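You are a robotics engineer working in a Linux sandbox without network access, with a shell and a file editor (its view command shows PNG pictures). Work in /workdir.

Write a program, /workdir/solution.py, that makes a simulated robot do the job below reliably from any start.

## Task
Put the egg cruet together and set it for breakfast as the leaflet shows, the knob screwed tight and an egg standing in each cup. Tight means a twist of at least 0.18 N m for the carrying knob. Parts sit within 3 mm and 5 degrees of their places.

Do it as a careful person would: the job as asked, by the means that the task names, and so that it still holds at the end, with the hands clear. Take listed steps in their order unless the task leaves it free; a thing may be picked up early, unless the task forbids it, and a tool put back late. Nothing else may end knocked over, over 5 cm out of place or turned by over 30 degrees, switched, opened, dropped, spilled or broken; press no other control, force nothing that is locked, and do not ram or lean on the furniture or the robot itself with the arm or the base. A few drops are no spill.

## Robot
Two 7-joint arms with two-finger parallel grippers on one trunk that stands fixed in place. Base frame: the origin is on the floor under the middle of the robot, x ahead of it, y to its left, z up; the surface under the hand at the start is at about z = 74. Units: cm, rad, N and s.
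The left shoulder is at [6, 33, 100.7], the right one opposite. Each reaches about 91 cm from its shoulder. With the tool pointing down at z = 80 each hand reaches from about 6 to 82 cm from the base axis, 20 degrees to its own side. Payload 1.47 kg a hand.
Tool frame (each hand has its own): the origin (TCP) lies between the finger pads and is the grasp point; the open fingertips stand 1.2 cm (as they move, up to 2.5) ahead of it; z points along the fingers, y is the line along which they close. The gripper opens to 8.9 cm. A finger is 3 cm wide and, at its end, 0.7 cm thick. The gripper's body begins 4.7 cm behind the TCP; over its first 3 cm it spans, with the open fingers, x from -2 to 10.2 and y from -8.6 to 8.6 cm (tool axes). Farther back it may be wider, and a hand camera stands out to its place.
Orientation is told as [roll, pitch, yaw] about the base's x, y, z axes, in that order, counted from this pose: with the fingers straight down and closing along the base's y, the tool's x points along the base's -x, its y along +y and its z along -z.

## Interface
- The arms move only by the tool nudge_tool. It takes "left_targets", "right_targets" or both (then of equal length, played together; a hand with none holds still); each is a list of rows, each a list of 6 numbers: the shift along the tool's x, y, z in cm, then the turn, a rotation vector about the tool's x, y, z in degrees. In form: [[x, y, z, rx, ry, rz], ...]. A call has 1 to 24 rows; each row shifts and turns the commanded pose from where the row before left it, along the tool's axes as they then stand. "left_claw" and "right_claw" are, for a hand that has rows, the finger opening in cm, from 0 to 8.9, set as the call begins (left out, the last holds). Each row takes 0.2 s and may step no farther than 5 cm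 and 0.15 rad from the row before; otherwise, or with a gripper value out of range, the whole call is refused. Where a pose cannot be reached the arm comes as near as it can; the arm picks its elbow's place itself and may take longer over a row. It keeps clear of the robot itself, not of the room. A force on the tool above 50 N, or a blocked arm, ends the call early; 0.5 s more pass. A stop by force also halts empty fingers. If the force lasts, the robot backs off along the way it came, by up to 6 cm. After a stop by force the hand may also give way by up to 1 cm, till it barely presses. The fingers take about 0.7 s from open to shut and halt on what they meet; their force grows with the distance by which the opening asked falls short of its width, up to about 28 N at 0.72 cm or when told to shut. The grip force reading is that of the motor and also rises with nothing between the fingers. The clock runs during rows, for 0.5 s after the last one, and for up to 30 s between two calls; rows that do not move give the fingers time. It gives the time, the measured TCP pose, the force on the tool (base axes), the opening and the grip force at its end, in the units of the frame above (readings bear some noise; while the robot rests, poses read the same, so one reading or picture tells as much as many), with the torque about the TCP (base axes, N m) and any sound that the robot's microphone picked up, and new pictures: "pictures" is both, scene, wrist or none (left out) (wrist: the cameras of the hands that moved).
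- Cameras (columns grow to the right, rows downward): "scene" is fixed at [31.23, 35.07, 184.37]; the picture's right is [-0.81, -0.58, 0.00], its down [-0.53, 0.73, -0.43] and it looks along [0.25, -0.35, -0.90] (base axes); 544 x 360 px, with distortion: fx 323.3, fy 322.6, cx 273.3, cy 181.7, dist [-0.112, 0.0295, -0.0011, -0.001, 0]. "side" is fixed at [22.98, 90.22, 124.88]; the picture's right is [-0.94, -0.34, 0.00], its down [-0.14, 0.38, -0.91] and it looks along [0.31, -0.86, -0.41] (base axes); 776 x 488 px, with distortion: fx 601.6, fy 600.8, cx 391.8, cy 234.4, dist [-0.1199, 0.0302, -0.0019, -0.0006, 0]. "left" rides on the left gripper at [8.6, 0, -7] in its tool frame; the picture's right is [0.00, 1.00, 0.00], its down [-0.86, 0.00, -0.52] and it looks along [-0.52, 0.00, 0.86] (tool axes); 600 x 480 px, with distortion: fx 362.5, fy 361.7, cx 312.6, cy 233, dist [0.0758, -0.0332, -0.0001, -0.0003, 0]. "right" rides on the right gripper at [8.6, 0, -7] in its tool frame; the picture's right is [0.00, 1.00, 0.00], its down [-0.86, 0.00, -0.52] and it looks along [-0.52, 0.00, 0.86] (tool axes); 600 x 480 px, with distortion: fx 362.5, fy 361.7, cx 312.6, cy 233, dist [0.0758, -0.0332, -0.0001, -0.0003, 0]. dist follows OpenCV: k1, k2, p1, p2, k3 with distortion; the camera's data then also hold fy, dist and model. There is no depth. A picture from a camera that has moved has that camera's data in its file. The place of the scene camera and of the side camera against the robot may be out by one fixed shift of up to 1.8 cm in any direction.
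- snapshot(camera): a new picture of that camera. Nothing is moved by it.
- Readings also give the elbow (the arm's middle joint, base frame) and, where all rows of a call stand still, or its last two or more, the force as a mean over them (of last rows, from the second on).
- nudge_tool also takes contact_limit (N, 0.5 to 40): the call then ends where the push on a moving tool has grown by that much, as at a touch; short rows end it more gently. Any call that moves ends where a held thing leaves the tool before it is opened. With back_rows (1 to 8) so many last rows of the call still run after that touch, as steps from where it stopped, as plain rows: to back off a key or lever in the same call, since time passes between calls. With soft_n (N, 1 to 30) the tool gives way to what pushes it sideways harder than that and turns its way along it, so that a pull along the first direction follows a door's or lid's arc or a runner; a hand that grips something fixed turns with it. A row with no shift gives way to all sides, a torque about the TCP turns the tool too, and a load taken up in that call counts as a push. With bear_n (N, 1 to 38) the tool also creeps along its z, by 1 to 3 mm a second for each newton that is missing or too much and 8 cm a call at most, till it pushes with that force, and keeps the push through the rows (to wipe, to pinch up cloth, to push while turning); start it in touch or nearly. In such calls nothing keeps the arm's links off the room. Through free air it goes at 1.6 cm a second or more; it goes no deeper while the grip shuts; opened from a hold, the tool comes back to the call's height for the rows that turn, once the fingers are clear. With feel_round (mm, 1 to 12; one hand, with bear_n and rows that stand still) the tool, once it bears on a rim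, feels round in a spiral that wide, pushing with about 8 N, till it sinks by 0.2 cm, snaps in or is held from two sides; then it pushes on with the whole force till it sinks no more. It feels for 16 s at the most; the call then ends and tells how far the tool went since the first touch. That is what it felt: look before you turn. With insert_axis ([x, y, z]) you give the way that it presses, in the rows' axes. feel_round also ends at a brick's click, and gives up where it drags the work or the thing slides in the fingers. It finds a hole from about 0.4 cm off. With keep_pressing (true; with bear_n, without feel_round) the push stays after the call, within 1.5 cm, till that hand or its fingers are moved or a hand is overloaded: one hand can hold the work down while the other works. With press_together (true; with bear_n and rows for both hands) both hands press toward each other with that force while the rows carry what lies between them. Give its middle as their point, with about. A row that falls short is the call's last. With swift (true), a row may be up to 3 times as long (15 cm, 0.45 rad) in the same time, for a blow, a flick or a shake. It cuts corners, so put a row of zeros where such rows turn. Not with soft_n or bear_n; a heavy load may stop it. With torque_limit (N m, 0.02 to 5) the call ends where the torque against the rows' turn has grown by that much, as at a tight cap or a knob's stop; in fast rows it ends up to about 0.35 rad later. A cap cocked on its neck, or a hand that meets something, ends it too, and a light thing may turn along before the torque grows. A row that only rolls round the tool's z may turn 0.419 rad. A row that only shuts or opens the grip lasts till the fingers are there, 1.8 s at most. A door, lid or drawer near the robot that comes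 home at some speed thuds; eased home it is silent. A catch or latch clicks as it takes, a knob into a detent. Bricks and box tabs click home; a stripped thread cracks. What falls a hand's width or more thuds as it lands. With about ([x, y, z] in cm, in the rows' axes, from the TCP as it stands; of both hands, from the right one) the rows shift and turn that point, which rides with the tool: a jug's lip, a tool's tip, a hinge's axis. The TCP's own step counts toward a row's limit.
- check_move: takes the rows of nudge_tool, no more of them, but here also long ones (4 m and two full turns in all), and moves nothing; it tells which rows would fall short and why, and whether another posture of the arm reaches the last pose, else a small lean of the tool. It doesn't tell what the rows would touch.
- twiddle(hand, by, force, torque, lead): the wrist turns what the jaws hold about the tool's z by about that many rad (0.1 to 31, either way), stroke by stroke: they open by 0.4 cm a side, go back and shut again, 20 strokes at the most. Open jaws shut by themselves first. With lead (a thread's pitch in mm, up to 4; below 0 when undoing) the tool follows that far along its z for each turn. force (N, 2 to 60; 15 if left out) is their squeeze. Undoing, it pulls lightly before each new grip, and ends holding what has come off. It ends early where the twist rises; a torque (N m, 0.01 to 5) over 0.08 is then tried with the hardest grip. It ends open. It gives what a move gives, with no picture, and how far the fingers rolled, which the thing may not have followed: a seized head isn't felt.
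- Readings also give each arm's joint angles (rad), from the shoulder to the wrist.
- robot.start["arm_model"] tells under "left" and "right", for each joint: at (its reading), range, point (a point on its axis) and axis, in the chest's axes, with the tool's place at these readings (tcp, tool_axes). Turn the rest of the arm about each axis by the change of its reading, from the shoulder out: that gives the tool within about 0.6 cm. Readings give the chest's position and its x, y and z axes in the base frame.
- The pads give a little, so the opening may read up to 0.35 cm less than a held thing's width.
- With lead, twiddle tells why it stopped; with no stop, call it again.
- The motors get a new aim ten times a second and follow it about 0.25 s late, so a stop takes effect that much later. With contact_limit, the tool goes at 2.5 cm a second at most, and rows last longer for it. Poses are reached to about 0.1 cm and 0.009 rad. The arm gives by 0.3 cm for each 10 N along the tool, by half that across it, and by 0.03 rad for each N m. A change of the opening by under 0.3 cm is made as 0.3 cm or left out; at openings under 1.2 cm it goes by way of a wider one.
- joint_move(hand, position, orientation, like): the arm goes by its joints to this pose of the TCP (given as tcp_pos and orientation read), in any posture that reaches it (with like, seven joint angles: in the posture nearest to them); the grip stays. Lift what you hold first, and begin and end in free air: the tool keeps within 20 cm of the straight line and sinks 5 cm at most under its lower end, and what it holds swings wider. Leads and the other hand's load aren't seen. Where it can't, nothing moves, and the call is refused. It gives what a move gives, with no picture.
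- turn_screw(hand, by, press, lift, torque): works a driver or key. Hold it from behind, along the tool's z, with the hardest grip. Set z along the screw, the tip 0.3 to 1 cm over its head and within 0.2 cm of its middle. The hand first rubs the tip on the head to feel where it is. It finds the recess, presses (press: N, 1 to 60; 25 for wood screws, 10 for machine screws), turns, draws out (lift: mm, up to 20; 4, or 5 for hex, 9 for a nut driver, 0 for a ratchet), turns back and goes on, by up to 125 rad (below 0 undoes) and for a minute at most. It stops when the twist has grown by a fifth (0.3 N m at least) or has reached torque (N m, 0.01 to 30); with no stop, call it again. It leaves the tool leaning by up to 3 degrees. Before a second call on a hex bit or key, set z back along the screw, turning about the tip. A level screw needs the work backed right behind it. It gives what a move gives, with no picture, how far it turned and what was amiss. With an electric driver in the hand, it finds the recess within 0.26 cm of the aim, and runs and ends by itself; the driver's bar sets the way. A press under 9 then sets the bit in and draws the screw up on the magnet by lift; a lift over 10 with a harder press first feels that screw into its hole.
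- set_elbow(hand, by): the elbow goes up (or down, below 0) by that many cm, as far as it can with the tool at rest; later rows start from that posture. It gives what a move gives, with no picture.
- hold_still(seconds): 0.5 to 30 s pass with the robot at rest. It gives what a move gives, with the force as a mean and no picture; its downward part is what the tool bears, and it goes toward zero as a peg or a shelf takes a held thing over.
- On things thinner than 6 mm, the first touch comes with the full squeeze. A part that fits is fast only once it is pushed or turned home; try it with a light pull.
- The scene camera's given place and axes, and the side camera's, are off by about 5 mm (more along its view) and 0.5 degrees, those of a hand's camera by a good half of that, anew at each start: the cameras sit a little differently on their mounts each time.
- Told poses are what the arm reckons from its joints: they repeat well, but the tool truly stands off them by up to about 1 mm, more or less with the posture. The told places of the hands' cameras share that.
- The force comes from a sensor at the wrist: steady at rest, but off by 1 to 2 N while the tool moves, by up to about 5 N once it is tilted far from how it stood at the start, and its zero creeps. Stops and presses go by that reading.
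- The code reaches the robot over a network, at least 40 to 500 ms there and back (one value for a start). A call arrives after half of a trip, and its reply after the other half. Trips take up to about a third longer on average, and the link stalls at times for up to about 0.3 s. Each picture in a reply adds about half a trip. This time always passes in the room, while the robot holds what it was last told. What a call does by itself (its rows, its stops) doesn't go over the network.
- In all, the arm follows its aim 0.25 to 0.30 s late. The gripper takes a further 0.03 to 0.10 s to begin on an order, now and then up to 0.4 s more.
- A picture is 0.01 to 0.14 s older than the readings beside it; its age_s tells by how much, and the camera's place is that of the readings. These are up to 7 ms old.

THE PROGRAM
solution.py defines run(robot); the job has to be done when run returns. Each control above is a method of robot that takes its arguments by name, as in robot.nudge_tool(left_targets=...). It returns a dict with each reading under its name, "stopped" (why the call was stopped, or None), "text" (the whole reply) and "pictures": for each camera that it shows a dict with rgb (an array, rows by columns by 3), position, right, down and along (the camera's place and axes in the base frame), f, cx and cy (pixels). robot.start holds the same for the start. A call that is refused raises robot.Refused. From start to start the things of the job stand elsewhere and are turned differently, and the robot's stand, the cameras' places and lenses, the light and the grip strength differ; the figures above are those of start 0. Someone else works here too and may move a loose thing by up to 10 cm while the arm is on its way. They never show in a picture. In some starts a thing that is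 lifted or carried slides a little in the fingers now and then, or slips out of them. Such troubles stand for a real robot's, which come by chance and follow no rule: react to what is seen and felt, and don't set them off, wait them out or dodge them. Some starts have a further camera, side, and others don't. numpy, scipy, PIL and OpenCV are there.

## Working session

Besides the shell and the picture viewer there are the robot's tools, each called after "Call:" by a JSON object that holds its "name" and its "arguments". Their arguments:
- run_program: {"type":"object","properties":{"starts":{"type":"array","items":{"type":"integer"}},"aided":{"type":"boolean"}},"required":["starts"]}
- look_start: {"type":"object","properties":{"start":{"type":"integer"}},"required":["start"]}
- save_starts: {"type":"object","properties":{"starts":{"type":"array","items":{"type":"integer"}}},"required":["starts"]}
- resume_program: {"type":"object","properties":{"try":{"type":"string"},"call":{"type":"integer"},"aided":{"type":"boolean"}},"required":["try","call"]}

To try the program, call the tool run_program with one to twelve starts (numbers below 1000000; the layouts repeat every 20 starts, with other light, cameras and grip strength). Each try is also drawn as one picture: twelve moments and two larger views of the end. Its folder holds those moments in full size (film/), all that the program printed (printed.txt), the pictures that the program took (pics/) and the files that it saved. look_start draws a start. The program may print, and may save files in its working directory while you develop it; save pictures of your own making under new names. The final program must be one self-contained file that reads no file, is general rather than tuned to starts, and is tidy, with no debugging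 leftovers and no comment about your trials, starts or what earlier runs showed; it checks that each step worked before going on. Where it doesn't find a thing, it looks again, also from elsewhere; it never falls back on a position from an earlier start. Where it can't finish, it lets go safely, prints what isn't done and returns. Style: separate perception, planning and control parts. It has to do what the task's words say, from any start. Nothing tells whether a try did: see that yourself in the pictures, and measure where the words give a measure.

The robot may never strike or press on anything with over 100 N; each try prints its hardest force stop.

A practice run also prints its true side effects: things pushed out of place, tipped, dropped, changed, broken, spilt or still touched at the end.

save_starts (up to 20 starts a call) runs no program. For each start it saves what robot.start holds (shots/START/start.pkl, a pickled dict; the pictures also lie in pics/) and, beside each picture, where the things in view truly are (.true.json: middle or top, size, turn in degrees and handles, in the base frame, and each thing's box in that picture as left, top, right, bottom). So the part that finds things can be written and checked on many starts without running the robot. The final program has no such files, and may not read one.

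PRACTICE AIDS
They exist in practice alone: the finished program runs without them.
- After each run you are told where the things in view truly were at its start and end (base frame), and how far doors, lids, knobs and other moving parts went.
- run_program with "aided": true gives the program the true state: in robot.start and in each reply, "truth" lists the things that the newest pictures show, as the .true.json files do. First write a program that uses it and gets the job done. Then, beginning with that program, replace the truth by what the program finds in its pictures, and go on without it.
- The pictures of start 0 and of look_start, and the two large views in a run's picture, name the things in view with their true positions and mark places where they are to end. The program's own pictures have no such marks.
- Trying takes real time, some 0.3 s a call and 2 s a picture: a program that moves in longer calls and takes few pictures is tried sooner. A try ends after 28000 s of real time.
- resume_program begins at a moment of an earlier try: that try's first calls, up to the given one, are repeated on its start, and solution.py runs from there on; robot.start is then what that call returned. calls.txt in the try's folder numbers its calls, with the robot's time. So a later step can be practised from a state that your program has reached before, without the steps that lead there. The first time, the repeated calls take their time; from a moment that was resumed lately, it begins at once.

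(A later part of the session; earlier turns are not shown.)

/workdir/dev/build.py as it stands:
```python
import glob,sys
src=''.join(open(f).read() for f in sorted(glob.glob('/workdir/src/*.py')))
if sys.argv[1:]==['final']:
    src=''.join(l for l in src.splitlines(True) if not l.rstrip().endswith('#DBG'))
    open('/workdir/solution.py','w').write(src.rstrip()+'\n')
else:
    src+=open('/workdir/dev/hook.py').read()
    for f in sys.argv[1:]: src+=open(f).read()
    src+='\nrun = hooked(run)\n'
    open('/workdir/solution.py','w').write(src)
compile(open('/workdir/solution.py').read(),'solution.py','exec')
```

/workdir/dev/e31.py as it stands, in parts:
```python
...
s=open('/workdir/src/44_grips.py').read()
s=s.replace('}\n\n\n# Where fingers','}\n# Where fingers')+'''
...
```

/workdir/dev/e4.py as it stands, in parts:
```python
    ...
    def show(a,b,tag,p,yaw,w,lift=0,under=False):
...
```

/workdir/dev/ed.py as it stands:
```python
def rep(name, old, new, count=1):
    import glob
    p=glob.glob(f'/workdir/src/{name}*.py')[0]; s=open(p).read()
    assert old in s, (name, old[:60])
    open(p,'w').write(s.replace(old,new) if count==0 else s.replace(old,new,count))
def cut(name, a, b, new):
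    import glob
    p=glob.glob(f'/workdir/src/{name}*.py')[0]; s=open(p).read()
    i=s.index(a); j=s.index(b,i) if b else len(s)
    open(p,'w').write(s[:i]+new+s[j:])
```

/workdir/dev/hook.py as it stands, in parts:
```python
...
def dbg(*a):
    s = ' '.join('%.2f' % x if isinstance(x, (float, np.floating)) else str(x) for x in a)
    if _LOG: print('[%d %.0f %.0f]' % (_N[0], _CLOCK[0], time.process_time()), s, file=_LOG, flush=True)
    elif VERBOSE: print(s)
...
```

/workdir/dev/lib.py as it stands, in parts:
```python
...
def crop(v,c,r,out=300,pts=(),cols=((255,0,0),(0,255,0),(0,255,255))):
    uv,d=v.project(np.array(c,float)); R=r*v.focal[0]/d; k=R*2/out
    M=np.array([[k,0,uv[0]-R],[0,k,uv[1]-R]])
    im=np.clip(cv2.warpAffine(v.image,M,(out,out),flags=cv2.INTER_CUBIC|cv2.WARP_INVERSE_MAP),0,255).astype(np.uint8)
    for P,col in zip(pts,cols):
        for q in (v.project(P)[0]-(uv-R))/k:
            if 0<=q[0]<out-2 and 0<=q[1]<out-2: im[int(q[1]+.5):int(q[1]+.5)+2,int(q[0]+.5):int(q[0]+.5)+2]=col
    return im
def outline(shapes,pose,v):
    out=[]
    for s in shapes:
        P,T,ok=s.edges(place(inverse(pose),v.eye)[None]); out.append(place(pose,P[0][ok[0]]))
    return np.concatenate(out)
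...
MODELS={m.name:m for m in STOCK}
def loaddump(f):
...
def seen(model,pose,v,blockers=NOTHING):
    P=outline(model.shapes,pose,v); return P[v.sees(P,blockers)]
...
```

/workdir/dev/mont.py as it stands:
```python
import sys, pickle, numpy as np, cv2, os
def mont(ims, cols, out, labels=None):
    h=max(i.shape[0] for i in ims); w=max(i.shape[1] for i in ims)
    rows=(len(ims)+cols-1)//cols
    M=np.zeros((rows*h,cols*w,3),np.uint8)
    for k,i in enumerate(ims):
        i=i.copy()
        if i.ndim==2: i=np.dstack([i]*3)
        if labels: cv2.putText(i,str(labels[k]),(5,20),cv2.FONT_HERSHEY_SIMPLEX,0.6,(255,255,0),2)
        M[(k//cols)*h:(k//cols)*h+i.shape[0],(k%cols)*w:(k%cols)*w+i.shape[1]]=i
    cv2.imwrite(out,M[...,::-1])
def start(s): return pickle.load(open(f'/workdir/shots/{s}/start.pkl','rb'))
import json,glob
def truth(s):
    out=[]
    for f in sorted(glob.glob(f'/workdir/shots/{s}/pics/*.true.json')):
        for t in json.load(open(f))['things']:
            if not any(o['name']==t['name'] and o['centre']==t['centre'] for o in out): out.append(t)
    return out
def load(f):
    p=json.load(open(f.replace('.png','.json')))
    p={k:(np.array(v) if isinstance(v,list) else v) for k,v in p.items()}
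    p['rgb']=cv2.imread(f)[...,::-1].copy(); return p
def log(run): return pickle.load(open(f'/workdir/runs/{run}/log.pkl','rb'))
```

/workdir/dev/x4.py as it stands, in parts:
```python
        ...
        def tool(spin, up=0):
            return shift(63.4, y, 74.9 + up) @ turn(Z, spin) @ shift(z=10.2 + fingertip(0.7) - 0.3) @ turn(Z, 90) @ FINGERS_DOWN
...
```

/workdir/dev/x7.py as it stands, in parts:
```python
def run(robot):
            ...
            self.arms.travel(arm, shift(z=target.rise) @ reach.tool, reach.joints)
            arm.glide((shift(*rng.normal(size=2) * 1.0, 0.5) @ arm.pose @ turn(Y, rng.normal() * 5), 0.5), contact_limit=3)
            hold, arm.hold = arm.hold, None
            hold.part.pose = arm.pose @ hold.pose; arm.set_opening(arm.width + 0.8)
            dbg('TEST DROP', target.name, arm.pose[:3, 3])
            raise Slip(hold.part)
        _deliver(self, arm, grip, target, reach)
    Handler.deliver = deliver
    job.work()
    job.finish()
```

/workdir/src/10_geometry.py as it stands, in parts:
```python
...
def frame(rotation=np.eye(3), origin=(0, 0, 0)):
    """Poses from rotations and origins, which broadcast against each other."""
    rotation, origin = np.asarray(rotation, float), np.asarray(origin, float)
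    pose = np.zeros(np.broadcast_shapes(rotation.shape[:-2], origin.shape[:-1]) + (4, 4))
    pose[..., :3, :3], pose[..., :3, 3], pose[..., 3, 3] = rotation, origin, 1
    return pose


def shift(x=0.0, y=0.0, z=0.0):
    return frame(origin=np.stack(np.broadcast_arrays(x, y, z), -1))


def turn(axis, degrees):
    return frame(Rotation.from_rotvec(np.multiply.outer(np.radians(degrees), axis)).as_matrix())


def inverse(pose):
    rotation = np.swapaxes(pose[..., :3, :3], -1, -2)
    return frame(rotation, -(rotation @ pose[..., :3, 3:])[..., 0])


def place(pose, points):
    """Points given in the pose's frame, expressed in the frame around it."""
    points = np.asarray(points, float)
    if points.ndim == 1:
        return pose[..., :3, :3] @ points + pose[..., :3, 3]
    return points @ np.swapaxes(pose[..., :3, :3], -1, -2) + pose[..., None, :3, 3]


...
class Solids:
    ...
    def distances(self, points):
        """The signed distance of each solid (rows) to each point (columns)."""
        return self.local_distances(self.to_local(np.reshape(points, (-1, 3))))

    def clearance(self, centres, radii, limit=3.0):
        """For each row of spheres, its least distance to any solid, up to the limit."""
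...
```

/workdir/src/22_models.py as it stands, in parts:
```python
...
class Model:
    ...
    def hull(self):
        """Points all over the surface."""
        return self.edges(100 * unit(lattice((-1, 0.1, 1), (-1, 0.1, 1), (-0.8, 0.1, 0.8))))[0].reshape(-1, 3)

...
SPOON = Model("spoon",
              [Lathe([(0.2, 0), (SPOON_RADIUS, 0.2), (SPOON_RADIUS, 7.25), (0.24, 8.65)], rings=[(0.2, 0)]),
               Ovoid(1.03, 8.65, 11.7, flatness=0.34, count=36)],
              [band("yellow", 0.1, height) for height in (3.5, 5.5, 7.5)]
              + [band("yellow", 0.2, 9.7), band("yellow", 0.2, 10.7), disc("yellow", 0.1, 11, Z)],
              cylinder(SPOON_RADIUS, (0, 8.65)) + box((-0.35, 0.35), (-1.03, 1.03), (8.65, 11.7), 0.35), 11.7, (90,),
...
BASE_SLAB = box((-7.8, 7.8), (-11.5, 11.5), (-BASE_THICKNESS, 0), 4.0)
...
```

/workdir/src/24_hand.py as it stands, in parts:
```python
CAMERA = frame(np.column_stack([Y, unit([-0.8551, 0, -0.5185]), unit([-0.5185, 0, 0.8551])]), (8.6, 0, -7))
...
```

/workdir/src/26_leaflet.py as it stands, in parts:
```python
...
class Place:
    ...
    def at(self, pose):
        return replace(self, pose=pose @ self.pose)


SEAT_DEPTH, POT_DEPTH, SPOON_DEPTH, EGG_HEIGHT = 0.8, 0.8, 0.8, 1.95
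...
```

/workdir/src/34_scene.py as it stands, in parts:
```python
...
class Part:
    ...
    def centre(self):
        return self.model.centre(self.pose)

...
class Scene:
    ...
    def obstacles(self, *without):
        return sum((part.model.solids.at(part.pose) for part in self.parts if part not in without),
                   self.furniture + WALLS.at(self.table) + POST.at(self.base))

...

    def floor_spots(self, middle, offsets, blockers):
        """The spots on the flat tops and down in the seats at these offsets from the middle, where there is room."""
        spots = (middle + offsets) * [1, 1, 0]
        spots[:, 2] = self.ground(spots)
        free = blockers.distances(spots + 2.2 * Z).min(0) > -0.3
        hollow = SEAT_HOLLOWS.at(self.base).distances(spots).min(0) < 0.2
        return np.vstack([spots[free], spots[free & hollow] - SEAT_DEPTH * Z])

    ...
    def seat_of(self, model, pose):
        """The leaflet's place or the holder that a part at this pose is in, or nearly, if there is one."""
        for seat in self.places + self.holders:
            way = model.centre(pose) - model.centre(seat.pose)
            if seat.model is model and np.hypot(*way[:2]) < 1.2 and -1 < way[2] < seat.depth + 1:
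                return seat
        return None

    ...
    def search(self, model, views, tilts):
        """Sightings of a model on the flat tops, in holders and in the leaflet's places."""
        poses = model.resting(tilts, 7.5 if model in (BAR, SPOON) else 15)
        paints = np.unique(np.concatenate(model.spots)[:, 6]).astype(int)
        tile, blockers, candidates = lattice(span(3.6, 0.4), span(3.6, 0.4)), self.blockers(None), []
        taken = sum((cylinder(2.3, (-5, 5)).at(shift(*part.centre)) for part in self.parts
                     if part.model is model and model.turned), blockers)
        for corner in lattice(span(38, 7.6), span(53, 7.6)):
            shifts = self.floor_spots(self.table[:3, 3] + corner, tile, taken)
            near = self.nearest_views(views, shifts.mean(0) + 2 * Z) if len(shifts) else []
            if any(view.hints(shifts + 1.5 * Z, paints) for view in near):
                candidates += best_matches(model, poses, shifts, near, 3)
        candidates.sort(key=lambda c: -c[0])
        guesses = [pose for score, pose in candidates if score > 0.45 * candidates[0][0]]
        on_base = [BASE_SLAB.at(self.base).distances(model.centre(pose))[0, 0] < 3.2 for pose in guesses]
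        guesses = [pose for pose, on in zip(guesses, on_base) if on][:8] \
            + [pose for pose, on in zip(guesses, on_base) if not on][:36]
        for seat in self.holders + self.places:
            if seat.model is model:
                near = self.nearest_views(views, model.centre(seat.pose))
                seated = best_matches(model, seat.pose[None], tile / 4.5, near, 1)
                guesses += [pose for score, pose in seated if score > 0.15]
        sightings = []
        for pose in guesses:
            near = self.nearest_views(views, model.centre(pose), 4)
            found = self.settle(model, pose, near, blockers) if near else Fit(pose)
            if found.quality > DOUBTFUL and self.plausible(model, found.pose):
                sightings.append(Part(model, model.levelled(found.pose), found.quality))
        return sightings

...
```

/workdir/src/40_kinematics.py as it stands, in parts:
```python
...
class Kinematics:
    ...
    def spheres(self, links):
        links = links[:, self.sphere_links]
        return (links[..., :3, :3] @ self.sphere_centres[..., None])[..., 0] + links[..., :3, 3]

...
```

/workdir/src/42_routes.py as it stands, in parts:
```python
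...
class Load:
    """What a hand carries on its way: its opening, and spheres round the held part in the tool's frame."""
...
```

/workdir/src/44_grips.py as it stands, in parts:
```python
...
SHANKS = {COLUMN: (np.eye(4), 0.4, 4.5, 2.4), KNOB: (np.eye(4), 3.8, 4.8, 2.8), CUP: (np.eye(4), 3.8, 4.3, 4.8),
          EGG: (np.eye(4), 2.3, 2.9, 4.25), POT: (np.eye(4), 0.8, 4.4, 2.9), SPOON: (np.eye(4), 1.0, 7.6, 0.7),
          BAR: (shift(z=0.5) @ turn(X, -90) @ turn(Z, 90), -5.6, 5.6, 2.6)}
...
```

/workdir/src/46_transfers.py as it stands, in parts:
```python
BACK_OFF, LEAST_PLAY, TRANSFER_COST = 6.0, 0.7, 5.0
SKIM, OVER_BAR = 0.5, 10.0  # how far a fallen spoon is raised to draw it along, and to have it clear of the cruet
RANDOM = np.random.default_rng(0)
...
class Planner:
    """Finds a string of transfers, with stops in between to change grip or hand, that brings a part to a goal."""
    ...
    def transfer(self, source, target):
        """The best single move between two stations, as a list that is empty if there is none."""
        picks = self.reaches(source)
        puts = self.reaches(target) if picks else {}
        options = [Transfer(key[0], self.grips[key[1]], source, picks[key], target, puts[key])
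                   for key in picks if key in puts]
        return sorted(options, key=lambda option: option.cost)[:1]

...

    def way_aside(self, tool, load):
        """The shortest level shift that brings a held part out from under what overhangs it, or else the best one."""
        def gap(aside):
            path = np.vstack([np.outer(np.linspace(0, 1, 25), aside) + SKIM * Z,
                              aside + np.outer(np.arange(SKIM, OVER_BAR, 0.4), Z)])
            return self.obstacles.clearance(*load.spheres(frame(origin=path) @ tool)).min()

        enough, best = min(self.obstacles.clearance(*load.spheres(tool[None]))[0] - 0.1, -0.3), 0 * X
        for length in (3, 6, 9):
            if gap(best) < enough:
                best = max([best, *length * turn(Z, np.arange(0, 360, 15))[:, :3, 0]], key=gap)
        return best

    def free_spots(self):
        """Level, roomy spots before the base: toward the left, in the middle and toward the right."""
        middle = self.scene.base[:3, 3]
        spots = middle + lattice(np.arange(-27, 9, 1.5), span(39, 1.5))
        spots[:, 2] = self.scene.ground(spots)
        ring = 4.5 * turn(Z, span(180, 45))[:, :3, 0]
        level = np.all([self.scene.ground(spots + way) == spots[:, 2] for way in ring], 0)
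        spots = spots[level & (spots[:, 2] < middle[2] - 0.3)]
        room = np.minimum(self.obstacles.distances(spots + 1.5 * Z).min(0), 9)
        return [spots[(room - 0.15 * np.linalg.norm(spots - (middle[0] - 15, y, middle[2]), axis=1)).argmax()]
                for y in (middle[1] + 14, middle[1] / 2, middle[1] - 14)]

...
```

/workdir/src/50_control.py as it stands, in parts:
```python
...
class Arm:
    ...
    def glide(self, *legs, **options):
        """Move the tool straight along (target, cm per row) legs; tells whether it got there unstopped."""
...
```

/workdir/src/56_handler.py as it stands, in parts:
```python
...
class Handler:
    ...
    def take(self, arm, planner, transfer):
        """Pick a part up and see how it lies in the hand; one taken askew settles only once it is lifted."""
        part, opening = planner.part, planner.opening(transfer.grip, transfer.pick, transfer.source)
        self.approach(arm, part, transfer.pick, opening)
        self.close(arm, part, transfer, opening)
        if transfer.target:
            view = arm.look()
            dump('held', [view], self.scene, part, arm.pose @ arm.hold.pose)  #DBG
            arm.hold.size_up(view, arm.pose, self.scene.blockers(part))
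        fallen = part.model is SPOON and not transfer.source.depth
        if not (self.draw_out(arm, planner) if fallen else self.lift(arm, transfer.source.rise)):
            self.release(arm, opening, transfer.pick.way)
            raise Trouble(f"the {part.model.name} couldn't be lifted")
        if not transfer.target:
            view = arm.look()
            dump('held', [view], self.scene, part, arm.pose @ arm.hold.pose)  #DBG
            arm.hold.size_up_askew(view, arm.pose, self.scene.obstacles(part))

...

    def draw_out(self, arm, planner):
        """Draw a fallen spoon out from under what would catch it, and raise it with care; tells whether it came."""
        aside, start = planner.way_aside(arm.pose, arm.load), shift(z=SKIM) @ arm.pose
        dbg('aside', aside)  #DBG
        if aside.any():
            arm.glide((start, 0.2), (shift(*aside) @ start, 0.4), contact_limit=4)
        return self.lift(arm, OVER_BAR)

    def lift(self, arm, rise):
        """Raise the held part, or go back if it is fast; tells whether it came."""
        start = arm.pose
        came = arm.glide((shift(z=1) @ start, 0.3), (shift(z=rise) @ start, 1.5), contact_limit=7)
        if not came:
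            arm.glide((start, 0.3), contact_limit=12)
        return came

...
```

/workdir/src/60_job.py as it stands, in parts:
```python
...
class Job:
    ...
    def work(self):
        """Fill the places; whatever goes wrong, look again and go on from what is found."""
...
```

View /workdir/tmp/a.png

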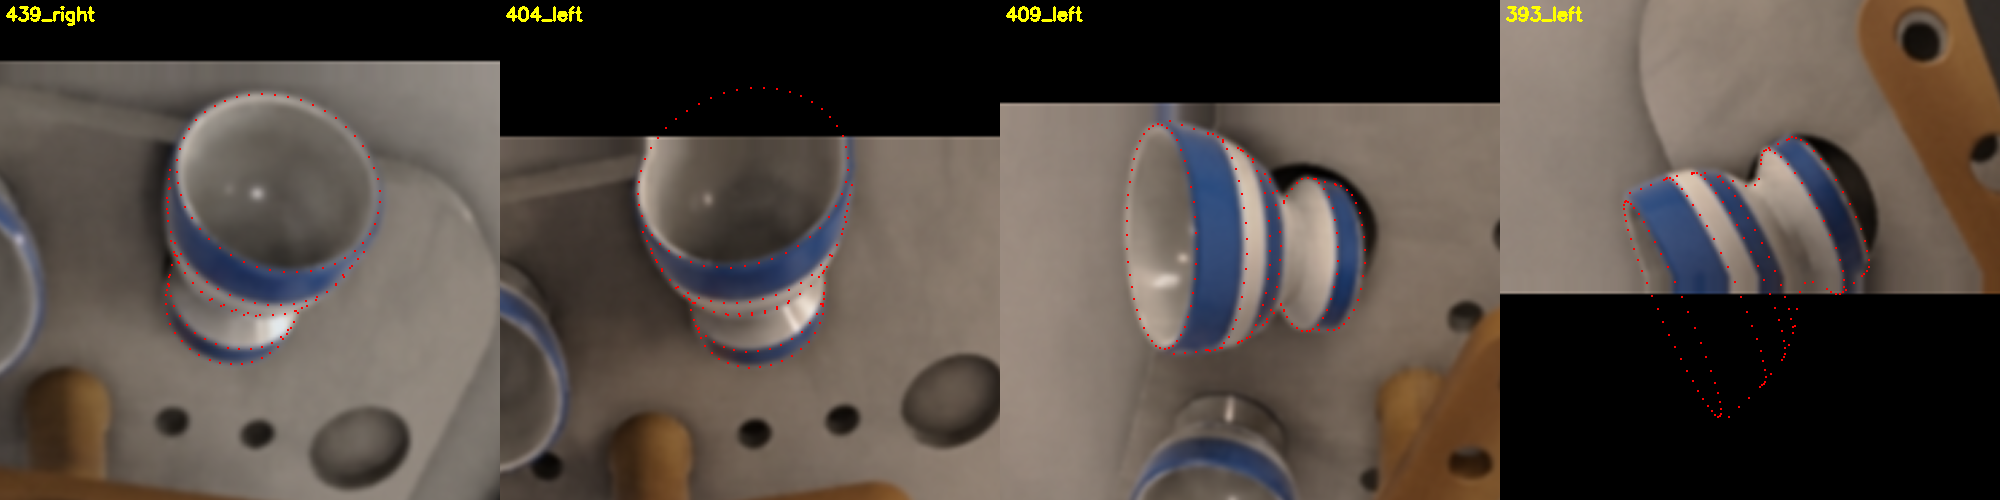

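```bash
cd /workdir/dev; cat ../src/24_hand.py; grep -n "SKIM\|OVER_BAR\|BASE_SLAB" ../src/*.py; cat > e68.py <<'E'
from ed import *
cut('46','    def way_aside(','    def free_spots(','''    def way_aside(self, tool, load):
        """The shortest shift that brings a held part out from under what overhangs it, or else the best one.

        Its upward part, which takes the part off the top or out of a seat, is made first.
        """
        def gap(aside):
            path = np.vstack([np.linspace(aside * Z, aside, 25), np.linspace(aside, (*aside[:2], OVER_BAR), 25)])
            return self.obstacles.clearance(*load.spheres(frame(origin=path) @ tool)).min()

        enough, best = min(self.obstacles.clearance(*load.spheres(tool[None]))[0] - 0.1, -0.3), 0 * X
        rises, headings = (0.5,) if self.model is SPOON else (0.1, 0.5, 0.9), turn(Z, np.arange(0, 360, 15))[:, :3, 0]
        for length in (3, 6, 9):
            if gap(best) < enough:
                best = max([best] + [length * heading + rise * Z for heading in headings for rise in rises],
                           key=lambda aside: gap(aside) + 0.2 * aside[2])
        return best

''')
rep('46','''SKIM, OVER_BAR = 0.5, 10.0  # how far a fallen spoon is raised to draw it along, and to have it clear of the cruet''','''OVER_BAR = 10.0  # how far a fallen part is raised to have it clear of the cruet''')
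cut('56','    def draw_out(','    def lift(','''    def draw_out(self, arm, planner):
        """Draw a fallen part out from under what would catch it, and raise it with care; tells whether it came."""
        aside, start = planner.way_aside(arm.pose, arm.load), arm.pose
        dbg('aside', aside)  #DBG
        if aside.any():
            arm.glide((shift(z=aside[2]) @ start, 0.2), (shift(*aside) @ start, 0.4), contact_limit=4)
        return self.lift(arm, OVER_BAR)

''')
rep('56','''        fallen = part.model is SPOON and not transfer.source.depth
''','''        fallen = transfer.source.depth <= SEAT_DEPTH and (part.model is SPOON or self.scene.on_base(part.centre))
''')
rep('34','''    def floor_spots(''','''    def on_base(self, centre):
        return BASE_SLAB.at(self.base).distances(centre)[0, 0] < 3.2

    def floor_spots(''')
rep('34','''[BASE_SLAB.at(self.base).distances(model.centre(pose))[0, 0] < 3.2 for pose in guesses]''','''[self.on_base(model.centre(pose)) for pose in guesses]''')
E
python e68.py; cat > t104.py <<'E'
from lib import *
for f in sorted(glob.glob('../runs/048_start146/d*_held.pkl')+glob.glob('../runs/047_start146/d*_held.pkl')):
    (v,),sc,part,d=loaddump(f); tool=v.told@inverse(CAMERA)
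    load=Load(4.75,place(inverse(tool)@d['pose'],part.model.hull[::19])); pl=Planner(sc,[],part); t=time.time()
    a=pl.way_aside(tool,load)
    path = np.vstack([np.linspace(a * Z, a, 25), np.linspace(a, (*a[:2], OVER_BAR), 25)])
    print(f[-13:],part.model.name,show(part.model,d['pose']),sc.on_base(part.centre),a,'start %.2f'%pl.obstacles.clearance(*load.spheres(tool[None]))[0],'path %.2f'%pl.obstacles.clearance(*load.spheres(frame(origin=path) @ tool)).min(),'%.1fs'%(time.time()-t))
E
python t104.py
```

```text
CAMERA = frame(np.column_stack([Y, unit([-0.8551, 0, -0.5185]), unit([-0.5185, 0, 0.8551])]), (8.6, 0, -7))
FULL_OPENING = 8.9
WRIST_BEHIND, WRIST_ASIDE, ARM_LENGTH = 24.65, 7.6, 64.9


def fingertip(width):
    """How far the fingertips stand ahead of the tool's origin; they swing on links."""
    return np.sqrt(5.5 ** 2 - (np.asarray(width) / 2 - 0.9) ** 2) - 3.0


# Spheres (x, y, z, radius) round the hand. A finger's are counted from the middle of its pad's tip.
FINGER_SPHERES = np.array([(x, 0.35, z, 0.37) for x in span(1.2, 0.6) for z in (-0.36, -0.85)]
                          + [(x, y, -0.1, 0.1) for x in (-1.4, 1.4) for y in (0.1, 0.6)]
                          + [(x, 0.65, z, 0.67) for x in span(0.9, 0.9) for z in (-1.6, -2.5, -3.4, -4.3)]
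                          + [(0, y, z, 1.5) for y, z in ((0.8, -5.3), (1.9, -6.1), (3.0, -6.9), (4.0, -7.7))])
PALM_SPHERES = np.array([(0, y, -7.1, 2.6) for y in span(3.1, 1.55)]
                        + [(0, -2, -10, 3.7), (0, 2, -10, 3.7), (0, -0.8, -13.5, 4.4), (0, 0.8, -13.5, 4.4),
                           (0, 0, -17, 5), (0, 0, -21, 5), (0, -5.4, -16.7, 1.8), (-4.4, 0, -9.4, 2.2),
                           (-4.4, 0, -11.2, 2.2), (9.3, 0, -8.5, 2.6), (7, 0, -10.3, 1.3), (5, 0, -11.6, 1.3)])
HAND_RADII = np.concatenate([FINGER_SPHERES[:, 3], FINGER_SPHERES[:, 3], PALM_SPHERES[:, 3]])
# Spheres (link, x, outward, z, radius) round the arm, from its shoulder, with all joints at zero.
ARM_SPHERES = np.array([(1, 0, 0, 12, 5), (2, 0, 0, 20, 5), (2, 4, 0, 28, 5.5), (3, 5.25, 6.3, 29.3, 4.7),
                        (3, 1, 6.3, 37, 4.7), (3, -2.5, 1, 42, 4.7), (4, -2.5, 0, 49, 4.5), (4, -2.5, 6, 56, 3.8),
                        (4, -2.5, 6, 63.55, 4.2), (5, -2.5, 0, 63.55, 4.5), (5, -10.1, 0, 62, 4.8)])


def hand_centres(widths):
    """The centres of the hand's spheres in the tool's frame, for one opening or many."""
    widths = np.asarray(widths, float)
    tips = np.multiply.outer(widths / 2, Y) + np.multiply.outer(fingertip(widths), Z)
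    finger = FINGER_SPHERES[:, :3] + tips[..., None, :]
    palm = np.broadcast_to(PALM_SPHERES[:, :3], widths.shape + (len(PALM_SPHERES), 3))
    return np.concatenate([finger, finger * [1, -1, 1], palm], -2)


def finger_solids(width):
    """The fingers as they stand in their own camera's sight."""
    tip, pad = fingertip(width), width / 2
    finger = box((-1.7, 1.7), (pad - 0.1, pad + 1.45), (tip - 5, tip + 0.15)) \
        + box((-1.6, 1.6), (pad - 0.4, pad + 5.5), (tip - 9, tip - 3.8))
    return finger + finger.at(turn(Z, 180))


../src/22_models.py:144:BASE_SLAB = box((-7.8, 7.8), (-11.5, 11.5), (-BASE_THICKNESS, 0), 4.0)
../src/22_models.py:150:             [patch("white", lattice((-2.5, 2.5), (-7.5, -1.5, 1.5, 7.5)), Z)], BASE_SLAB + POST)
../src/34_scene.py:102:        return sum((TRAY.solids.at(tray) for tray in self.trays), TABLE.solids.at(self.table) + BASE_SLAB.at(self.base))
../src/34_scene.py:112:        return self.obstacles(part) + BASE_SLAB.at(self.base) + below_rim
../src/34_scene.py:286:        on_base = [BASE_SLAB.at(self.base).distances(model.centre(pose))[0, 0] < 3.2 for pose in guesses]
../src/46_transfers.py:2:SKIM, OVER_BAR = 0.5, 10.0  # how far a fallen spoon is raised to draw it along, and to have it clear of the cruet
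../src/46_transfers.py:189:            path = np.vstack([np.outer(np.linspace(0, 1, 25), aside) + SKIM * Z,
../src/46_transfers.py:190:                              aside + np.outer(np.arange(SKIM, OVER_BAR, 0.4), Z)])
../src/56_handler.py:121:        aside, start = planner.way_aside(arm.pose, arm.load), shift(z=SKIM) @ arm.pose
../src/56_handler.py:125:        return self.lift(arm, OVER_BAR)
d100_held.pkl cup [57.46 11.08 77.33] t65 h-177 True [0. 0. 0.] start 1.68 path 1.68 0.1s
d125_held.pkl egg [49.53 -5.46 76.86] t1 h-50 False [0. 0. 0.] start 3.00 path 3.00 0.0s
d099_held.pkl cup [57.42 11.03 77.3 ] t65 h-177 True [0. 0. 0.] start 1.67 path 1.67 0.1s
1169_held.pkl cup [63.38 13.03 77.76] t79 h81 True [0.  6.  0.1] start -0.42 path -0.42 3.0s
d268_held.pkl cup [64.63 13.56 77.79] t79 h85 True [0.  6.  0.9] start -0.38 path -0.53 4.3s
d348_held.pkl cup [64.72 13.49 77.78] t79 h86 True [0.  3.  0.9] start -0.50 path -0.67 4.4s
d431_held.pkl cup [64.75 13.42 77.78] t79 h85 True [0.  3.  0.9] start -0.57 path -0.70 4.4s
d514_held.pkl cup [64.82 13.42 77.73] t79 h85 True [0.  3.  0.1] start -0.59 path -0.64 1.5s
d593_held.pkl cup [64.76 13.38 77.72] t78 h85 True [0.776 2.898 0.1  ] start -0.53 path -0.63 1.4s
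d674_held.pkl cup [64.87 13.22 77.74] t79 h85 True [-0.776  2.898  0.1  ] start -0.67 path -0.67 1.5s
d843_held.pkl cup [64.84 13.21 77.75] t79 h83 True [0.776 2.898 0.9  ] start -0.56 path -0.65 1.5s
```

```bash
cd /workdir/dev; grep -n "class Load" -A18 ../src/*.py | cut -d- -f3-; grep -n "class Solids" -A70 ../src/10_geometry.py | cut -d- -f2-; sed -n 1,140p ../runs/028_start50*/log.txt >/dev/null; grep -h "aside" ../runs/02[78]*/log.txt | sort | uniq -c | sort -rn | grep -v "\[0. 0. 0.\]" | head -20
```

```text
../src/42_routes.py:2:class Load:
    """What a hand carries on its way: its opening, and spheres round the held part in the tool's frame."""
    width: float
    centres: np.ndarray = field(default_factory=lambda: np.zeros((0, 3)))

    def spheres(self, tools):
        centres = np.concatenate([hand_centres(self.width), self.centres])
        return place(tools, centres), np.concatenate([HAND_RADII, np.full(len(self.centres), 0.2)])


def arm_solids(body, joints):
    """The room that an arm takes."""
    links = body.links(joints[None])
    centres = np.concatenate([body.spheres(links)[0], place(body.tool(joints[None])[0], np.outer((-1, -8, -16), Z))])
    radii = np.concatenate([ARM_SPHERES[:, 4], (7, 11, 6)])
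    return Solids(frame(origin=centres), np.outer(radii, (1, 1, 1)), radii)


def rest_pose(body, scene):
84:class Solids:
    """A set of boxes with rounded upright edges; a cylinder is a box that is all rounding."""
    poses: np.ndarray
    halves: np.ndarray
    roundings: np.ndarray

    def __add__(self, other):
        return Solids(np.concatenate([self.poses, other.poses]), np.concatenate([self.halves, other.halves]),
                      np.concatenate([self.roundings, other.roundings]))

    def __getitem__(self, chosen):
        return Solids(self.poses[chosen], self.halves[chosen], self.roundings[chosen])

    def at(self, pose):
        return Solids(pose @ self.poses, self.halves, self.roundings)

    def grown(self, margin):
        return Solids(self.poses, self.halves + margin, np.maximum(self.roundings + margin, 0))

    def widened(self, margin):
        return Solids(self.poses, self.halves + (margin, margin, 0), self.roundings + margin)

    def to_local(self, points):
        return (points - self.poses[:, None, :3, 3]) @ self.poses[:, :3, :3]

    def local_distances(self, local):
        beyond, rounding = np.abs(local) - self.halves[:, None], self.roundings[:, None]
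        x, y, z = beyond[..., 0] + rounding, beyond[..., 1] + rounding, beyond[..., 2]
        side = np.sqrt(np.maximum(x, 0) ** 2 + np.maximum(y, 0) ** 2) + np.minimum(np.maximum(x, y), 0) - rounding
        return np.sqrt(np.maximum(side, 0) ** 2 + np.maximum(z, 0) ** 2) + np.minimum(np.maximum(side, z), 0)

    def distances(self, points):
        """The signed distance of each solid (rows) to each point (columns)."""
        return self.local_distances(self.to_local(np.reshape(points, (-1, 3))))

    def clearance(self, centres, radii, limit=3.0):
        """For each row of spheres, its least distance to any solid, up to the limit."""
        middles = centres.mean(1)
        extents = (np.linalg.norm(centres - middles[:, None], axis=2) + radii).max(1)
        least = np.full(len(centres), limit)
        for index, near in enumerate(self.distances(middles) < extents + limit):
            if near.any():
                gaps = self[[index]].distances(centres[near]).reshape(near.sum(), -1) - radii
                least[near] = np.minimum(least[near], gaps.min(1))
        return least

    def block(self, points, eye):
        """Which of the points are hidden from the eye."""
        start = self.to_local(points)
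        way = self.to_local(eye[None]) - start + 1e-9
        first, second = (-self.halves[:, None] - start) / way, (self.halves[:, None] - start) / way
        enter = np.maximum(np.minimum(first, second).max(2), 0.25 / np.linalg.norm(eye - points, axis=1))
        leave = np.minimum(np.maximum(first, second).min(2), 1)
        inside = self.local_distances(start + way * ((enter + leave) / 2)[..., None]) < 0
        return ((enter < leave) & inside).any(0)


NOTHING = Solids(np.zeros((0, 4, 4)), np.zeros((0, 3)), np.zeros(0))


def box(xs, ys, zs, rounding=0.0):
    limits = np.array([xs, ys, zs], float)
    return Solids(frame(origin=[limits.mean(1)]), np.abs(np.diff(limits)).T / 2, np.array([rounding]))


def cylinder(radius, zs, x=0.0, y=0.0):
    return box((x - radius, x + radius), (y - radius, y + radius), zs, radius)


def rounded_outline(half_x, half_y, rounding, step):
    """Points and outward normals round a rectangle with rounded corners."""
```

```bash
cd /workdir/dev; cat > e69.py <<'E'
from ed import *
cut('46','        def gap(aside):','    def free_spots(','''        near = self.obstacles[self.obstacles.distances(tool[:3, 3])[:, 0] < 20]

        def overlaps(path):
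            centres, radii = load.spheres(frame(origin=path) @ tool)
            return (np.tile(radii, len(path)) - near.distances(centres)).max(1, initial=0)

        def rub(aside):
            path = np.vstack([np.linspace(aside * Z, aside, 15), np.linspace(aside, (*aside[:2], OVER_BAR), 25)])
            return np.maximum(overlaps(path) - at_rest, 0).sum()

        at_rest, best = overlaps(np.zeros((1, 3))), 0 * X
        rises, headings = (0.5,) if self.model is SPOON else (0.1, 0.5, 0.9), turn(Z, np.arange(0, 360, 15))[:, :3, 0]
        for length in (3, 6, 9):
            if rub(best) > 0.3:
                best = min([best] + [length * heading + rise * Z for heading in headings for rise in rises],
                           key=lambda aside: rub(aside) - 0.1 * aside[2])
        return best

''')
E
python e69.py; python t104.py; cat > t105.py <<'E'
from lib import *
def old(self, tool, load):
    def gap(aside):
        path = np.vstack([np.outer(np.linspace(0, 1, 25), aside) + 0.5 * Z, aside + np.outer(np.arange(0.5, OVER_BAR, 0.4), Z)])
        return self.obstacles.clearance(*load.spheres(frame(origin=path) @ tool)).min()
    enough, best = min(self.obstacles.clearance(*load.spheres(tool[None]))[0] - 0.1, -0.3), 0 * X
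    for length in (3, 6, 9):
        if gap(best) < enough:
            best = max([best, *length * turn(Z, np.arange(0, 360, 15))[:, :3, 0]], key=gap)
    return best
n=0
for f in sorted(glob.glob('../runs/0[12]*/d*_held.pkl')):
    d=pickle.load(open(f,'rb'))
    if 'trays' not in d: continue
    m=MODELS[d['part'][0]]
    if not (m is SPOON and abs(d['pose'][2,2])<.8 or BASE_SLAB.at(d['base']).distances(m.centre(d['pose']))[0,0]<3.2): continue
    (v,),sc,part,d=loaddump(f); tool=v.told@inverse(CAMERA); s=sc.seat_of(m,part.pose)
    if s and s.depth>0.8: continue
    load=Load(SHANKS[m][3],place(inverse(tool)@d['pose'],m.hull[::19])); pl=Planner(sc,[],part); n+=1
    a,b=old(pl,tool,load),pl.way_aside(tool,load)
    if a.any() or b.any() or m is not SPOON: print(f[8:],m.name,show(m,inverse(sc.base)@d['pose']),a,b)
print(n)
E
python t105.py
```

```text
d100_held.pkl cup [57.46 11.08 77.33] t65 h-177 True [0. 0. 0.] start 1.68 path 1.68 0.1s
d125_held.pkl egg [49.53 -5.46 76.86] t1 h-50 False [0. 0. 0.] start 3.00 path 3.00 0.0s
d099_held.pkl cup [57.42 11.03 77.3 ] t65 h-177 True [0. 0. 0.] start 1.67 path 1.67 0.1s
1169_held.pkl cup [63.38 13.03 77.76] t79 h81 True [0.  6.  0.1] start -0.42 path -0.42 2.7s
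d268_held.pkl cup [64.63 13.56 77.79] t79 h85 True [0.  6.  0.1] start -0.38 path -0.42 2.5s
d348_held.pkl cup [64.72 13.49 77.78] t79 h86 True [0.  6.  0.1] start -0.50 path -0.51 2.6s
d431_held.pkl cup [64.75 13.42 77.78] t79 h85 True [0.  6.  0.1] start -0.57 path -0.57 2.9s
d514_held.pkl cup [64.82 13.42 77.73] t79 h85 True [0.  6.  0.1] start -0.59 path -0.64 2.2s
d593_held.pkl cup [64.76 13.38 77.72] t78 h85 True [0.  6.  0.1] start -0.53 path -0.63 2.7s
d674_held.pkl cup [64.87 13.22 77.74] t79 h85 True [0.  6.  0.1] start -0.67 path -0.67 2.4s
d843_held.pkl cup [64.84 13.21 77.75] t79 h83 True [0.  6.  0.1] start -0.56 path -0.55 3.0s
018_start14/d456_held.pkl egg [  0.3  -13.11   1.1 ] t70 h107 [0. 0. 0.] [0. 0. 0.]
018_start6/d879_held.pkl egg [9.86 0.79 0.43] t90 h-58 [0. 0. 0.] [0. 0. 0.]
019_start17/d412_held.pkl egg [ -8.47 -11.06   0.54] t84 h109 [0. 0. 0.] [0. 0. 0.]
024_start94/d393_held.pkl egg [  0.34 -13.19   1.09] t71 h107 [0. 0. 0.] [0. 0. 0.]
024_start97/d385_held.pkl egg [ -8.71 -11.02   0.58] t84 h109 [0. 0. 0.] [0. 0. 0.]
025_start98/d441_held.pkl pot [0.07 9.03 2.02] t0 h-110 [0. 0. 0.] [0. 0. 0.]
027_start117/d379_held.pkl egg [ -8.69 -11.01   0.54] t84 h110 [0. 0. 0.] [0. 0. 0.]
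028_start501/d1016_held.pkl spoon [  4.88 -10.33   0.32] t90 h134 [ 2.598 -1.5    0.   ] [ 2.598 -1.5    0.5  ]
028_start501/d1218_held.pkl spoon [ 9.82 -5.04 -0.13] t104 h7 [3. 0. 0.] [-0.  -6.   0.5]
028_start501/d2842_held.pkl cup [5.76 3.56 1.42] t0 h167 [0. 0. 0.] [0. 0. 0.]
028_start503/d2150_held.pkl spoon [ 3.63 -8.75  5.45] t89 h-31 [0. 0. 0.] [-2.898 -0.776  0.5  ]
74
```

```bash
cd /workdir/dev; cat > e70.py <<'E'
from ed import *
rep('56','''self.draw_out(arm, planner) if fallen else self.lift(arm, transfer.source.rise)''','''self.draw_out(arm, planner, rise) if fallen else self.lift(arm, rise)''')
rep('56','''        if not (self.draw_out(''','''        rise = OVER_BAR if fallen and part.model is SPOON else transfer.source.rise
        if not (self.draw_out(''')
rep('56','def draw_out(self, arm, planner):','def draw_out(self, arm, planner, rise):')
rep('56','return self.lift(arm, OVER_BAR)','return self.lift(arm, OVER_BAR if aside.any() else rise)')
E
python e70.py; python - <<'E'
s=open('x7.py').read()
s=s.replace("    job.work()\n","""    _rec = job.recover; seen = []
    def recover():
        seen.append((len(todo), len(sc.filled)))
        if seen.count(seen[-1]) > 4 or _N[0] > 1100: raise SystemExit
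        _rec()
    job.recover = recover
    try: job.work()
    except SystemExit: pass
""")
open('x7.py','w').write(s)
E
python build.py x7.py
```

```text
(no output)
```

Call:
{"name": "resume_program", "arguments": {"try": "045_start146", "call": 327}}

```text
start 146: the program ran to its end; ended at 2423 s after 941 calls; force stops 0; side effects: none; picture: runs/049_start146/film.png
truly, at the start (base frame, cm): wooden column middle [48.9, 28.4, 75.2], turned -91.0 degrees; spoon bar middle [77.0, 40.5, 75.4], turned 37.0 degrees; egg cup middle [57.4, 45.0, 77.1], turned -90.0 degrees; boiled egg middle [49.3, -21.6, 76.8], turned 2.0 degrees; egg cup middle [64.8, 26.8, 77.1], turned -170.0 degrees; boiled egg middle [49.4, -5.4, 76.8], turned 118.0 degrees; egg cup middle [65.9, 45.0, 77.1], turned -90.0 degrees; boiled egg middle [63.8, -16.3, 77.7], turned 153.0 degrees; egg cup middle [65.9, 36.5, 77.1], turned -90.0 degrees; boiled egg middle [71.8, -20.2, 77.5], turned -97.0 degrees; egg spoon middle [75.7, -9.4, 80.7], turned -92.0 degrees; egg spoon middle [75.6, -13.9, 80.7], turned -92.0 degrees; egg spoon middle [75.4, -18.4, 80.7], turned -92.0 degrees; egg spoon middle [75.2, -22.9, 80.7], turned -92.0 degrees; salt pot middle [64.7, -29.2, 77.7], turned -16.0 degrees; pepper pot middle [75.5, -31.9, 77.7], turned -137.0 degrees
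truly, at the end (base frame, cm): wooden column middle [63.4, 7.6, 78.1], turned -54.0 degrees; spoon bar middle [63.4, 7.5, 81.1], turned 91.0 degrees; egg cup middle [58.6, 11.2, 77.1], turned 103.0 degrees; boiled egg middle [58.7, 3.9, 79.7], turned -4.0 degrees; egg cup middle [58.7, 3.9, 77.1], turned 31.0 degrees; boiled egg middle [68.2, 4.0, 79.7], turned 139.0 degrees; egg cup middle [68.1, 11.2, 77.1], turned -84.0 degrees; boiled egg middle [68.1, 11.2, 79.7], turned -173.0 degrees; egg cup middle [68.2, 4.0, 77.1], turned -102.0 degrees; boiled egg middle [58.6, 11.2, 79.7], turned 30.0 degrees; egg spoon middle [75.7, -9.4, 80.7], turned -92.0 degrees; egg spoon middle [75.6, -13.9, 80.7], turned -92.0 degrees; egg spoon middle [75.4, -18.4, 80.7], turned -92.0 degrees; salt pot middle [66.0, 15.2, 77.2], turned 87.0 degrees; pepper pot middle [75.5, -31.9, 77.7], turned -137.0 degrees; carrying knob middle [63.4, 7.6, 84.4], turned 154.0 degrees
setback: the cup slipped out of the fingers
setback: the cup slipped out of the fingers
setback: the egg slipped out of the fingers
setback: the egg slipped out of the fingers
setback: the pot slipped out of the fingers
setback: there is no way to bring the pot to its place
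setback: there is no way to bring the pot to its place
setback: there is no way to bring the pot to its place
setback: there is no way to bring the pot to its place
not done: salt pot, pepper pot
```

```bash
cd /workdir; grep -v "confirm\|tour\|no route\|gone \[\]\| base \[\|lowered\|>>\|ready\|held\|follow\|aim\|drift\|found" runs/049_start146/log.txt | cut -c1-150 | tail -110; ls runs/049_start146/*inspect.pkl | tail -3; cd dev; python - <<'E'
from lib import *
f=sorted(glob.glob('../runs/049_start146/d*_inspect.pkl'))[-1]
views,sc,part,d=loaddump(f)
f=sorted(glob.glob('../runs/049_start146/d*_inspect.pkl'))[-2]
views+=loaddump(f)[0]
mont([crop(v,part.centre,9,500,[outline(part.model.shapes,part.pose,v)]) for v in views[:4]],4,'../tmp/a.png')
E
```

```text
[6 761 1] LOOK AGAIN
[85 902 11] locate pot [ 75.74 -31.91  77.6 ] t0 h168 q 0.61 1.00 2.0 ERR [ 0.24 -0.01 -0.1 ] truth tilt 0
[95 919 12] locate cup [57.44 11.07 77.34] t65 h-177 q 0.72 0.80 2.0 ERR [ -7.36 -15.73   0.24] truth tilt 0
[95 919 12] plan cup 4 ['R:0.4+0.4+1.1(t20>45)']
[99 928 12] closed cup 4.71 [0.06 0.1  0.13] [-0.06  0.02  0.06]
[100 929 13] aside [0. 0. 0.]
[105 939 13] TEST DROP cup 4 [56.9  10.1  85.78]
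[105 939 13] TROUBLE the cup slipped out of the fingers
[106 942 13] LOOK AGAIN
[175 1050 15] locate cup [57.95  9.77 77.91] t0 h-150 q 0.78 0.90 2.0 ERR [ -6.85 -17.03   0.81] truth tilt 0
[175 1050 16] plan cup 4 ['L:0.9+0.1+0.2(t0>0)']
[181 1062 16] closed cup 4.71 [ 0.07 -0.49 -0.2 ] [-0.01 -0.    0.01]
[182 1063 16] aside [0. 0. 0.]
[186 1070 16] TEST DROP cup 4 [58.56 12.22 86.3 ]
[186 1070 16] TROUBLE the cup slipped out of the fingers
[187 1073 16] LOOK AGAIN
[255 1182 19] locate cup [59.41 12.25 77.91] t0 h-105 q 0.76 0.78 2.0 ERR [ -5.39 -14.55   0.81] truth tilt 0
[255 1182 20] plan cup 4 ['L:0.4+0.1+0.6(t0>0)']
[261 1197 20] closed cup 4.86 [-0.03 -0.1  -0.1 ] [ 0.    0.01 -0.  ]
[262 1198 20] aside [0. 0. 0.]
[281 1230 21] locate cup [58.92 11.04 77.11] t0 h-173 q 0.79 0.98 1.7 ERR [ -5.88 -15.76   0.01] truth tilt 0
[281 1230 22] deviation cup 4 [0.11 0.07 0.07] [ 0.11 -0.03  0.  ]
[288 1256 37] locate egg [49.5  -5.43 76.89] t1 h145 q 0.93 0.98 2.0 ERR [ 0.1  -0.03  0.09] truth tilt 0
[288 1256 40] plan egg 1 ['L:0.0+0.0+1.9(t1>0)']
[293 1270 41] closed egg 4.22 [-0.28 -0.05 -0.  ] [-0.03 -0.    0.01]
[309 1298 42] locate egg [68.28  3.93 79.75] t2 h177 q 0.90 0.94 1.2 ERR [ 4.48 20.23  2.05] truth tilt 0
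[309 1298 42] deviation egg 1 [0.11 1.71 1.71] [ 0.05 -0.09  0.05]
[316 1327 62] locate egg [ 63.87 -16.39  77.65] t0 h21 q 0.97 1.00 2.0 ERR [ 0.07 -0.09 -0.05] truth tilt 0
[316 1327 64] plan egg 2 ['L:1.1+3.0+1.8(t15>15)']
[322 1342 65] closed egg 4.10 [-0.25 -0.38  0.24] [-0.01  0.01  0.01]
[329 1352 65] TEST DROP egg 2 [68.36 10.5  87.6 ]
[329 1352 65] TROUBLE the egg slipped out of the fingers
[330 1354 65] LOOK AGAIN
[396 1460 68] locate egg [68.22 11.28 79.75] t15 h70 q 0.88 0.95 1.1 ERR [18.82 16.68  2.95] truth tilt 0
[403 1471 68] locate egg [68.25 11.28 79.74] t14 h73 q 0.88 0.94 1.1 ERR [18.85 16.68  2.94] truth tilt 0
[403 1471 68] deviation egg 2 [ 0.19 14.2  14.2 ] [0.02 0.19 0.02]
[416 1492 69] locate egg [68.25 11.29 79.76] t15 h72 q 0.88 0.95 2.3 ERR [18.85 16.69  2.96] truth tilt 0
[416 1492 70] deviation egg 2 [ 0.22 14.7  14.7 ] [0.01 0.22 0.04]
[416 1492 70] plan egg 2 ['L:2.1+1.6+0.5(t9>8)']
[422 1505 70] closed egg 4.14 [ 0.07 -0.07  0.02] [-0.    0.   -0.03]
[440 1536 71] locate egg [68.22 11.16 79.76] t1 h-169 q 0.89 0.99 1.1 ERR [18.82 16.56  2.96] truth tilt 0
[440 1536 71] deviation egg 2 [0.12 0.61 0.61] [-0.    0.11  0.04]
[447 1560 84] locate egg [ 49.41 -21.66  76.9 ] t1 h81 q 0.94 1.00 2.0 ERR [ 0.11 -0.06  0.1 ] truth tilt 0
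[447 1560 87] plan egg 3 ['R:0.0+0.1+0.8(t1>0)']
[454 1577 87] closed egg 4.10 [-0.56 -0.27 -2.5 ] [ 0.    0.01 -0.11]
[469 1606 88] locate egg [58.77  3.89 79.78] t1 h-160 q 0.86 0.98 1.2 ERR [9.37 9.29 2.98] truth tilt 0
[469 1606 88] deviation egg 3 [0.11 0.5  0.5 ] [-0.07  0.02  0.07]
[475 1616 88] locate egg [ 71.94 -20.21  77.47] t37 h-20 q 0.96 0.99 2.0 ERR [ 0.14 -0.01 -0.03] truth tilt 37
[475 1616 99] plan egg 4 ['R:0.6+0.5+1.0(t8>45)@t0', 'R:0.0+0.0+1.2(t8>7)']
[483 1642 99] closed egg 4.10 [-0.07 -0.19  0.01] [ 0.   -0.01 -0.01]
[497 1665 100] locate egg [ 59.1  -18.37  78.  ] t9 h-37 q 0.94 0.95 2.0 ERR [-4.7  -2.07  0.3 ] truth tilt 0
[497 1665 102] plan egg 4 ['R:0.0+0.2+1.2(t16>7)']
[501 1676 102] closed egg 4.22 [-0.32 -0.04 -0.12] [ 0.01  0.03 -0.05]
[510 1691 103] TEST DROP egg 4 [60.2  11.44 87.32]
[510 1691 103] TROUBLE the egg slipped out of the fingers
[511 1693 103] LOOK AGAIN
[582 1808 106] tipped [58.77 11.08 77.11] t0 h-2 0.41 [59.36 11.74 77.72] t32 h-134 0.17
[582 1808 107] near [58.77 11.09 77.11] t0 h3 0.37
[582 1808 107] locate cup [58.77 11.08 77.11] t0 h-2 q 0.68 0.43 1.4 ERR [ -6.03 -15.72   0.01] truth tilt 0
[590 1822 108] locate egg [58.65 10.97 79.73] t13 h-119 q 0.89 0.92 1.2 ERR [ 9.25 16.37  2.93] truth tilt 0
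[596 1830 109] locate egg [58.64 10.99 79.72] t12 h-111 q 0.90 0.82 1.1 ERR [ 9.24 16.39  2.92] truth tilt 0
[596 1830 109] deviation egg 4 [ 0.25 11.69 11.69] [-0.2  -0.14  0.01]
[608 1846 110] locate egg [58.66 10.98 79.75] t13 h-121 q 0.91 0.89 2.3 ERR [ 9.26 16.38  2.95] truth tilt 0
[608 1846 110] deviation egg 4 [ 0.16 12.74 12.74] [-0.13 -0.08  0.03]
[608 1846 110] plan egg 4 ['L:1.5+2.0+0.0(t13>0)']
[614 1857 110] closed egg 3.99 [0.44 1.09 0.79] [-0.01 -0.03  0.  ]
[628 1883 111] locate egg [58.75 11.13 79.75] t1 h65 q 0.87 0.96 1.2 ERR [ 9.35 16.53  2.95] truth tilt 0
[628 1883 111] deviation egg 4 [0.08 1.13 1.13] [0.04 0.06 0.03]
[634 1893 112] locate pot [ 64.91 -29.3   77.6 ] t0 h-103 q 0.75 1.00 2.0 ERR [ 0.21 -0.1  -0.1 ] truth tilt 0
[634 1893 112] pots [np.float32(0.8986281), np.float32(0.14531578)]
[639 1899 112] locate pot [ 64.75 -29.33  77.6 ] t0 h-115 q 0.76 1.00 2.0 ERR [ 0.05 -0.13 -0.1 ] truth tilt 0
[639 1899 113] plan salt pot ['L:0.9+2.5+1.1(t45>45)']
[645 1912 113] closed pot 2.89 [-0.3   0.08 -0.3 ] [-0.04 -0.    0.01]
[653 1927 114] TEST DROP salt pot [62.56 19.4  85.46]
[653 1927 114] TROUBLE the pot slipped out of the fingers
[654 1931 114] LOOK AGAIN
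[725 2042 117] tipped [63.46 16.55 78.51] t0 h122 0.21 [62.82 16.15 79.22] t141 h-34 0.37
[725 2042 118] near [66.12 15.06 77.22] t89 h-2 0.66
[725 2042 118] locate pot [66.12 15.06 77.22] t89 h-2 q 0.66 1.00 1.5 ERR [ 1.42 44.26 -0.48] truth tilt 0
[725 2042 118] pots [np.float32(0.82680947), np.float32(0.14531578)]
[732 2056 119] locate pot [66.14 15.02 77.21] t89 h-2 q 0.75 1.00 2.0 ERR [ 1.44 44.22 -0.49] truth tilt 0
[732 2056 125] plan salt pot []
[732 2056 125] TROUBLE there is no way to bring the pot to its place
[733 2064 125] LOOK AGAIN
[794 2163 127] pots [np.float32(1.2171222), np.float32(0.14531578)]
[800 2174 127] locate pot [66.12 15.02 77.2 ] t89 h-2 q 0.75 1.00 2.0 ERR [ 1.42 44.22 -0.5 ] truth tilt 0
[800 2174 133] plan salt pot []
[800 2174 133] TROUBLE there is no way to bring the pot to its place
[801 2183 133] LOOK AGAIN
[862 2281 135] pots [np.float32(1.2314078), np.float32(0.14531578)]
[868 2291 135] locate pot [66.13 15.04 77.19] t89 h-2 q 0.75 1.00 2.0 ERR [ 1.43 44.24 -0.51] truth tilt 0
[868 2291 141] plan salt pot []
[868 2291 141] TROUBLE there is no way to bring the pot to its place
[869 2299 141] LOOK AGAIN
[930 2397 143] pots [np.float32(1.2324424), np.float32(0.14531578)]
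[936 2408 143] locate pot [66.13 15.03 77.2 ] t89 h-2 q 0.76 1.00 2.0 ERR [ 1.43 44.23 -0.5 ] truth tilt 0
[936 2408 149] plan salt pot []
[936 2408 149] TROUBLE there is no way to bring the pot to its place
[941 2423 149] end maxrss MB 405
runs/049_start146/d800_inspect.pkl
runs/049_start146/d868_inspect.pkl
runs/049_start146/d936_inspect.pkl
```

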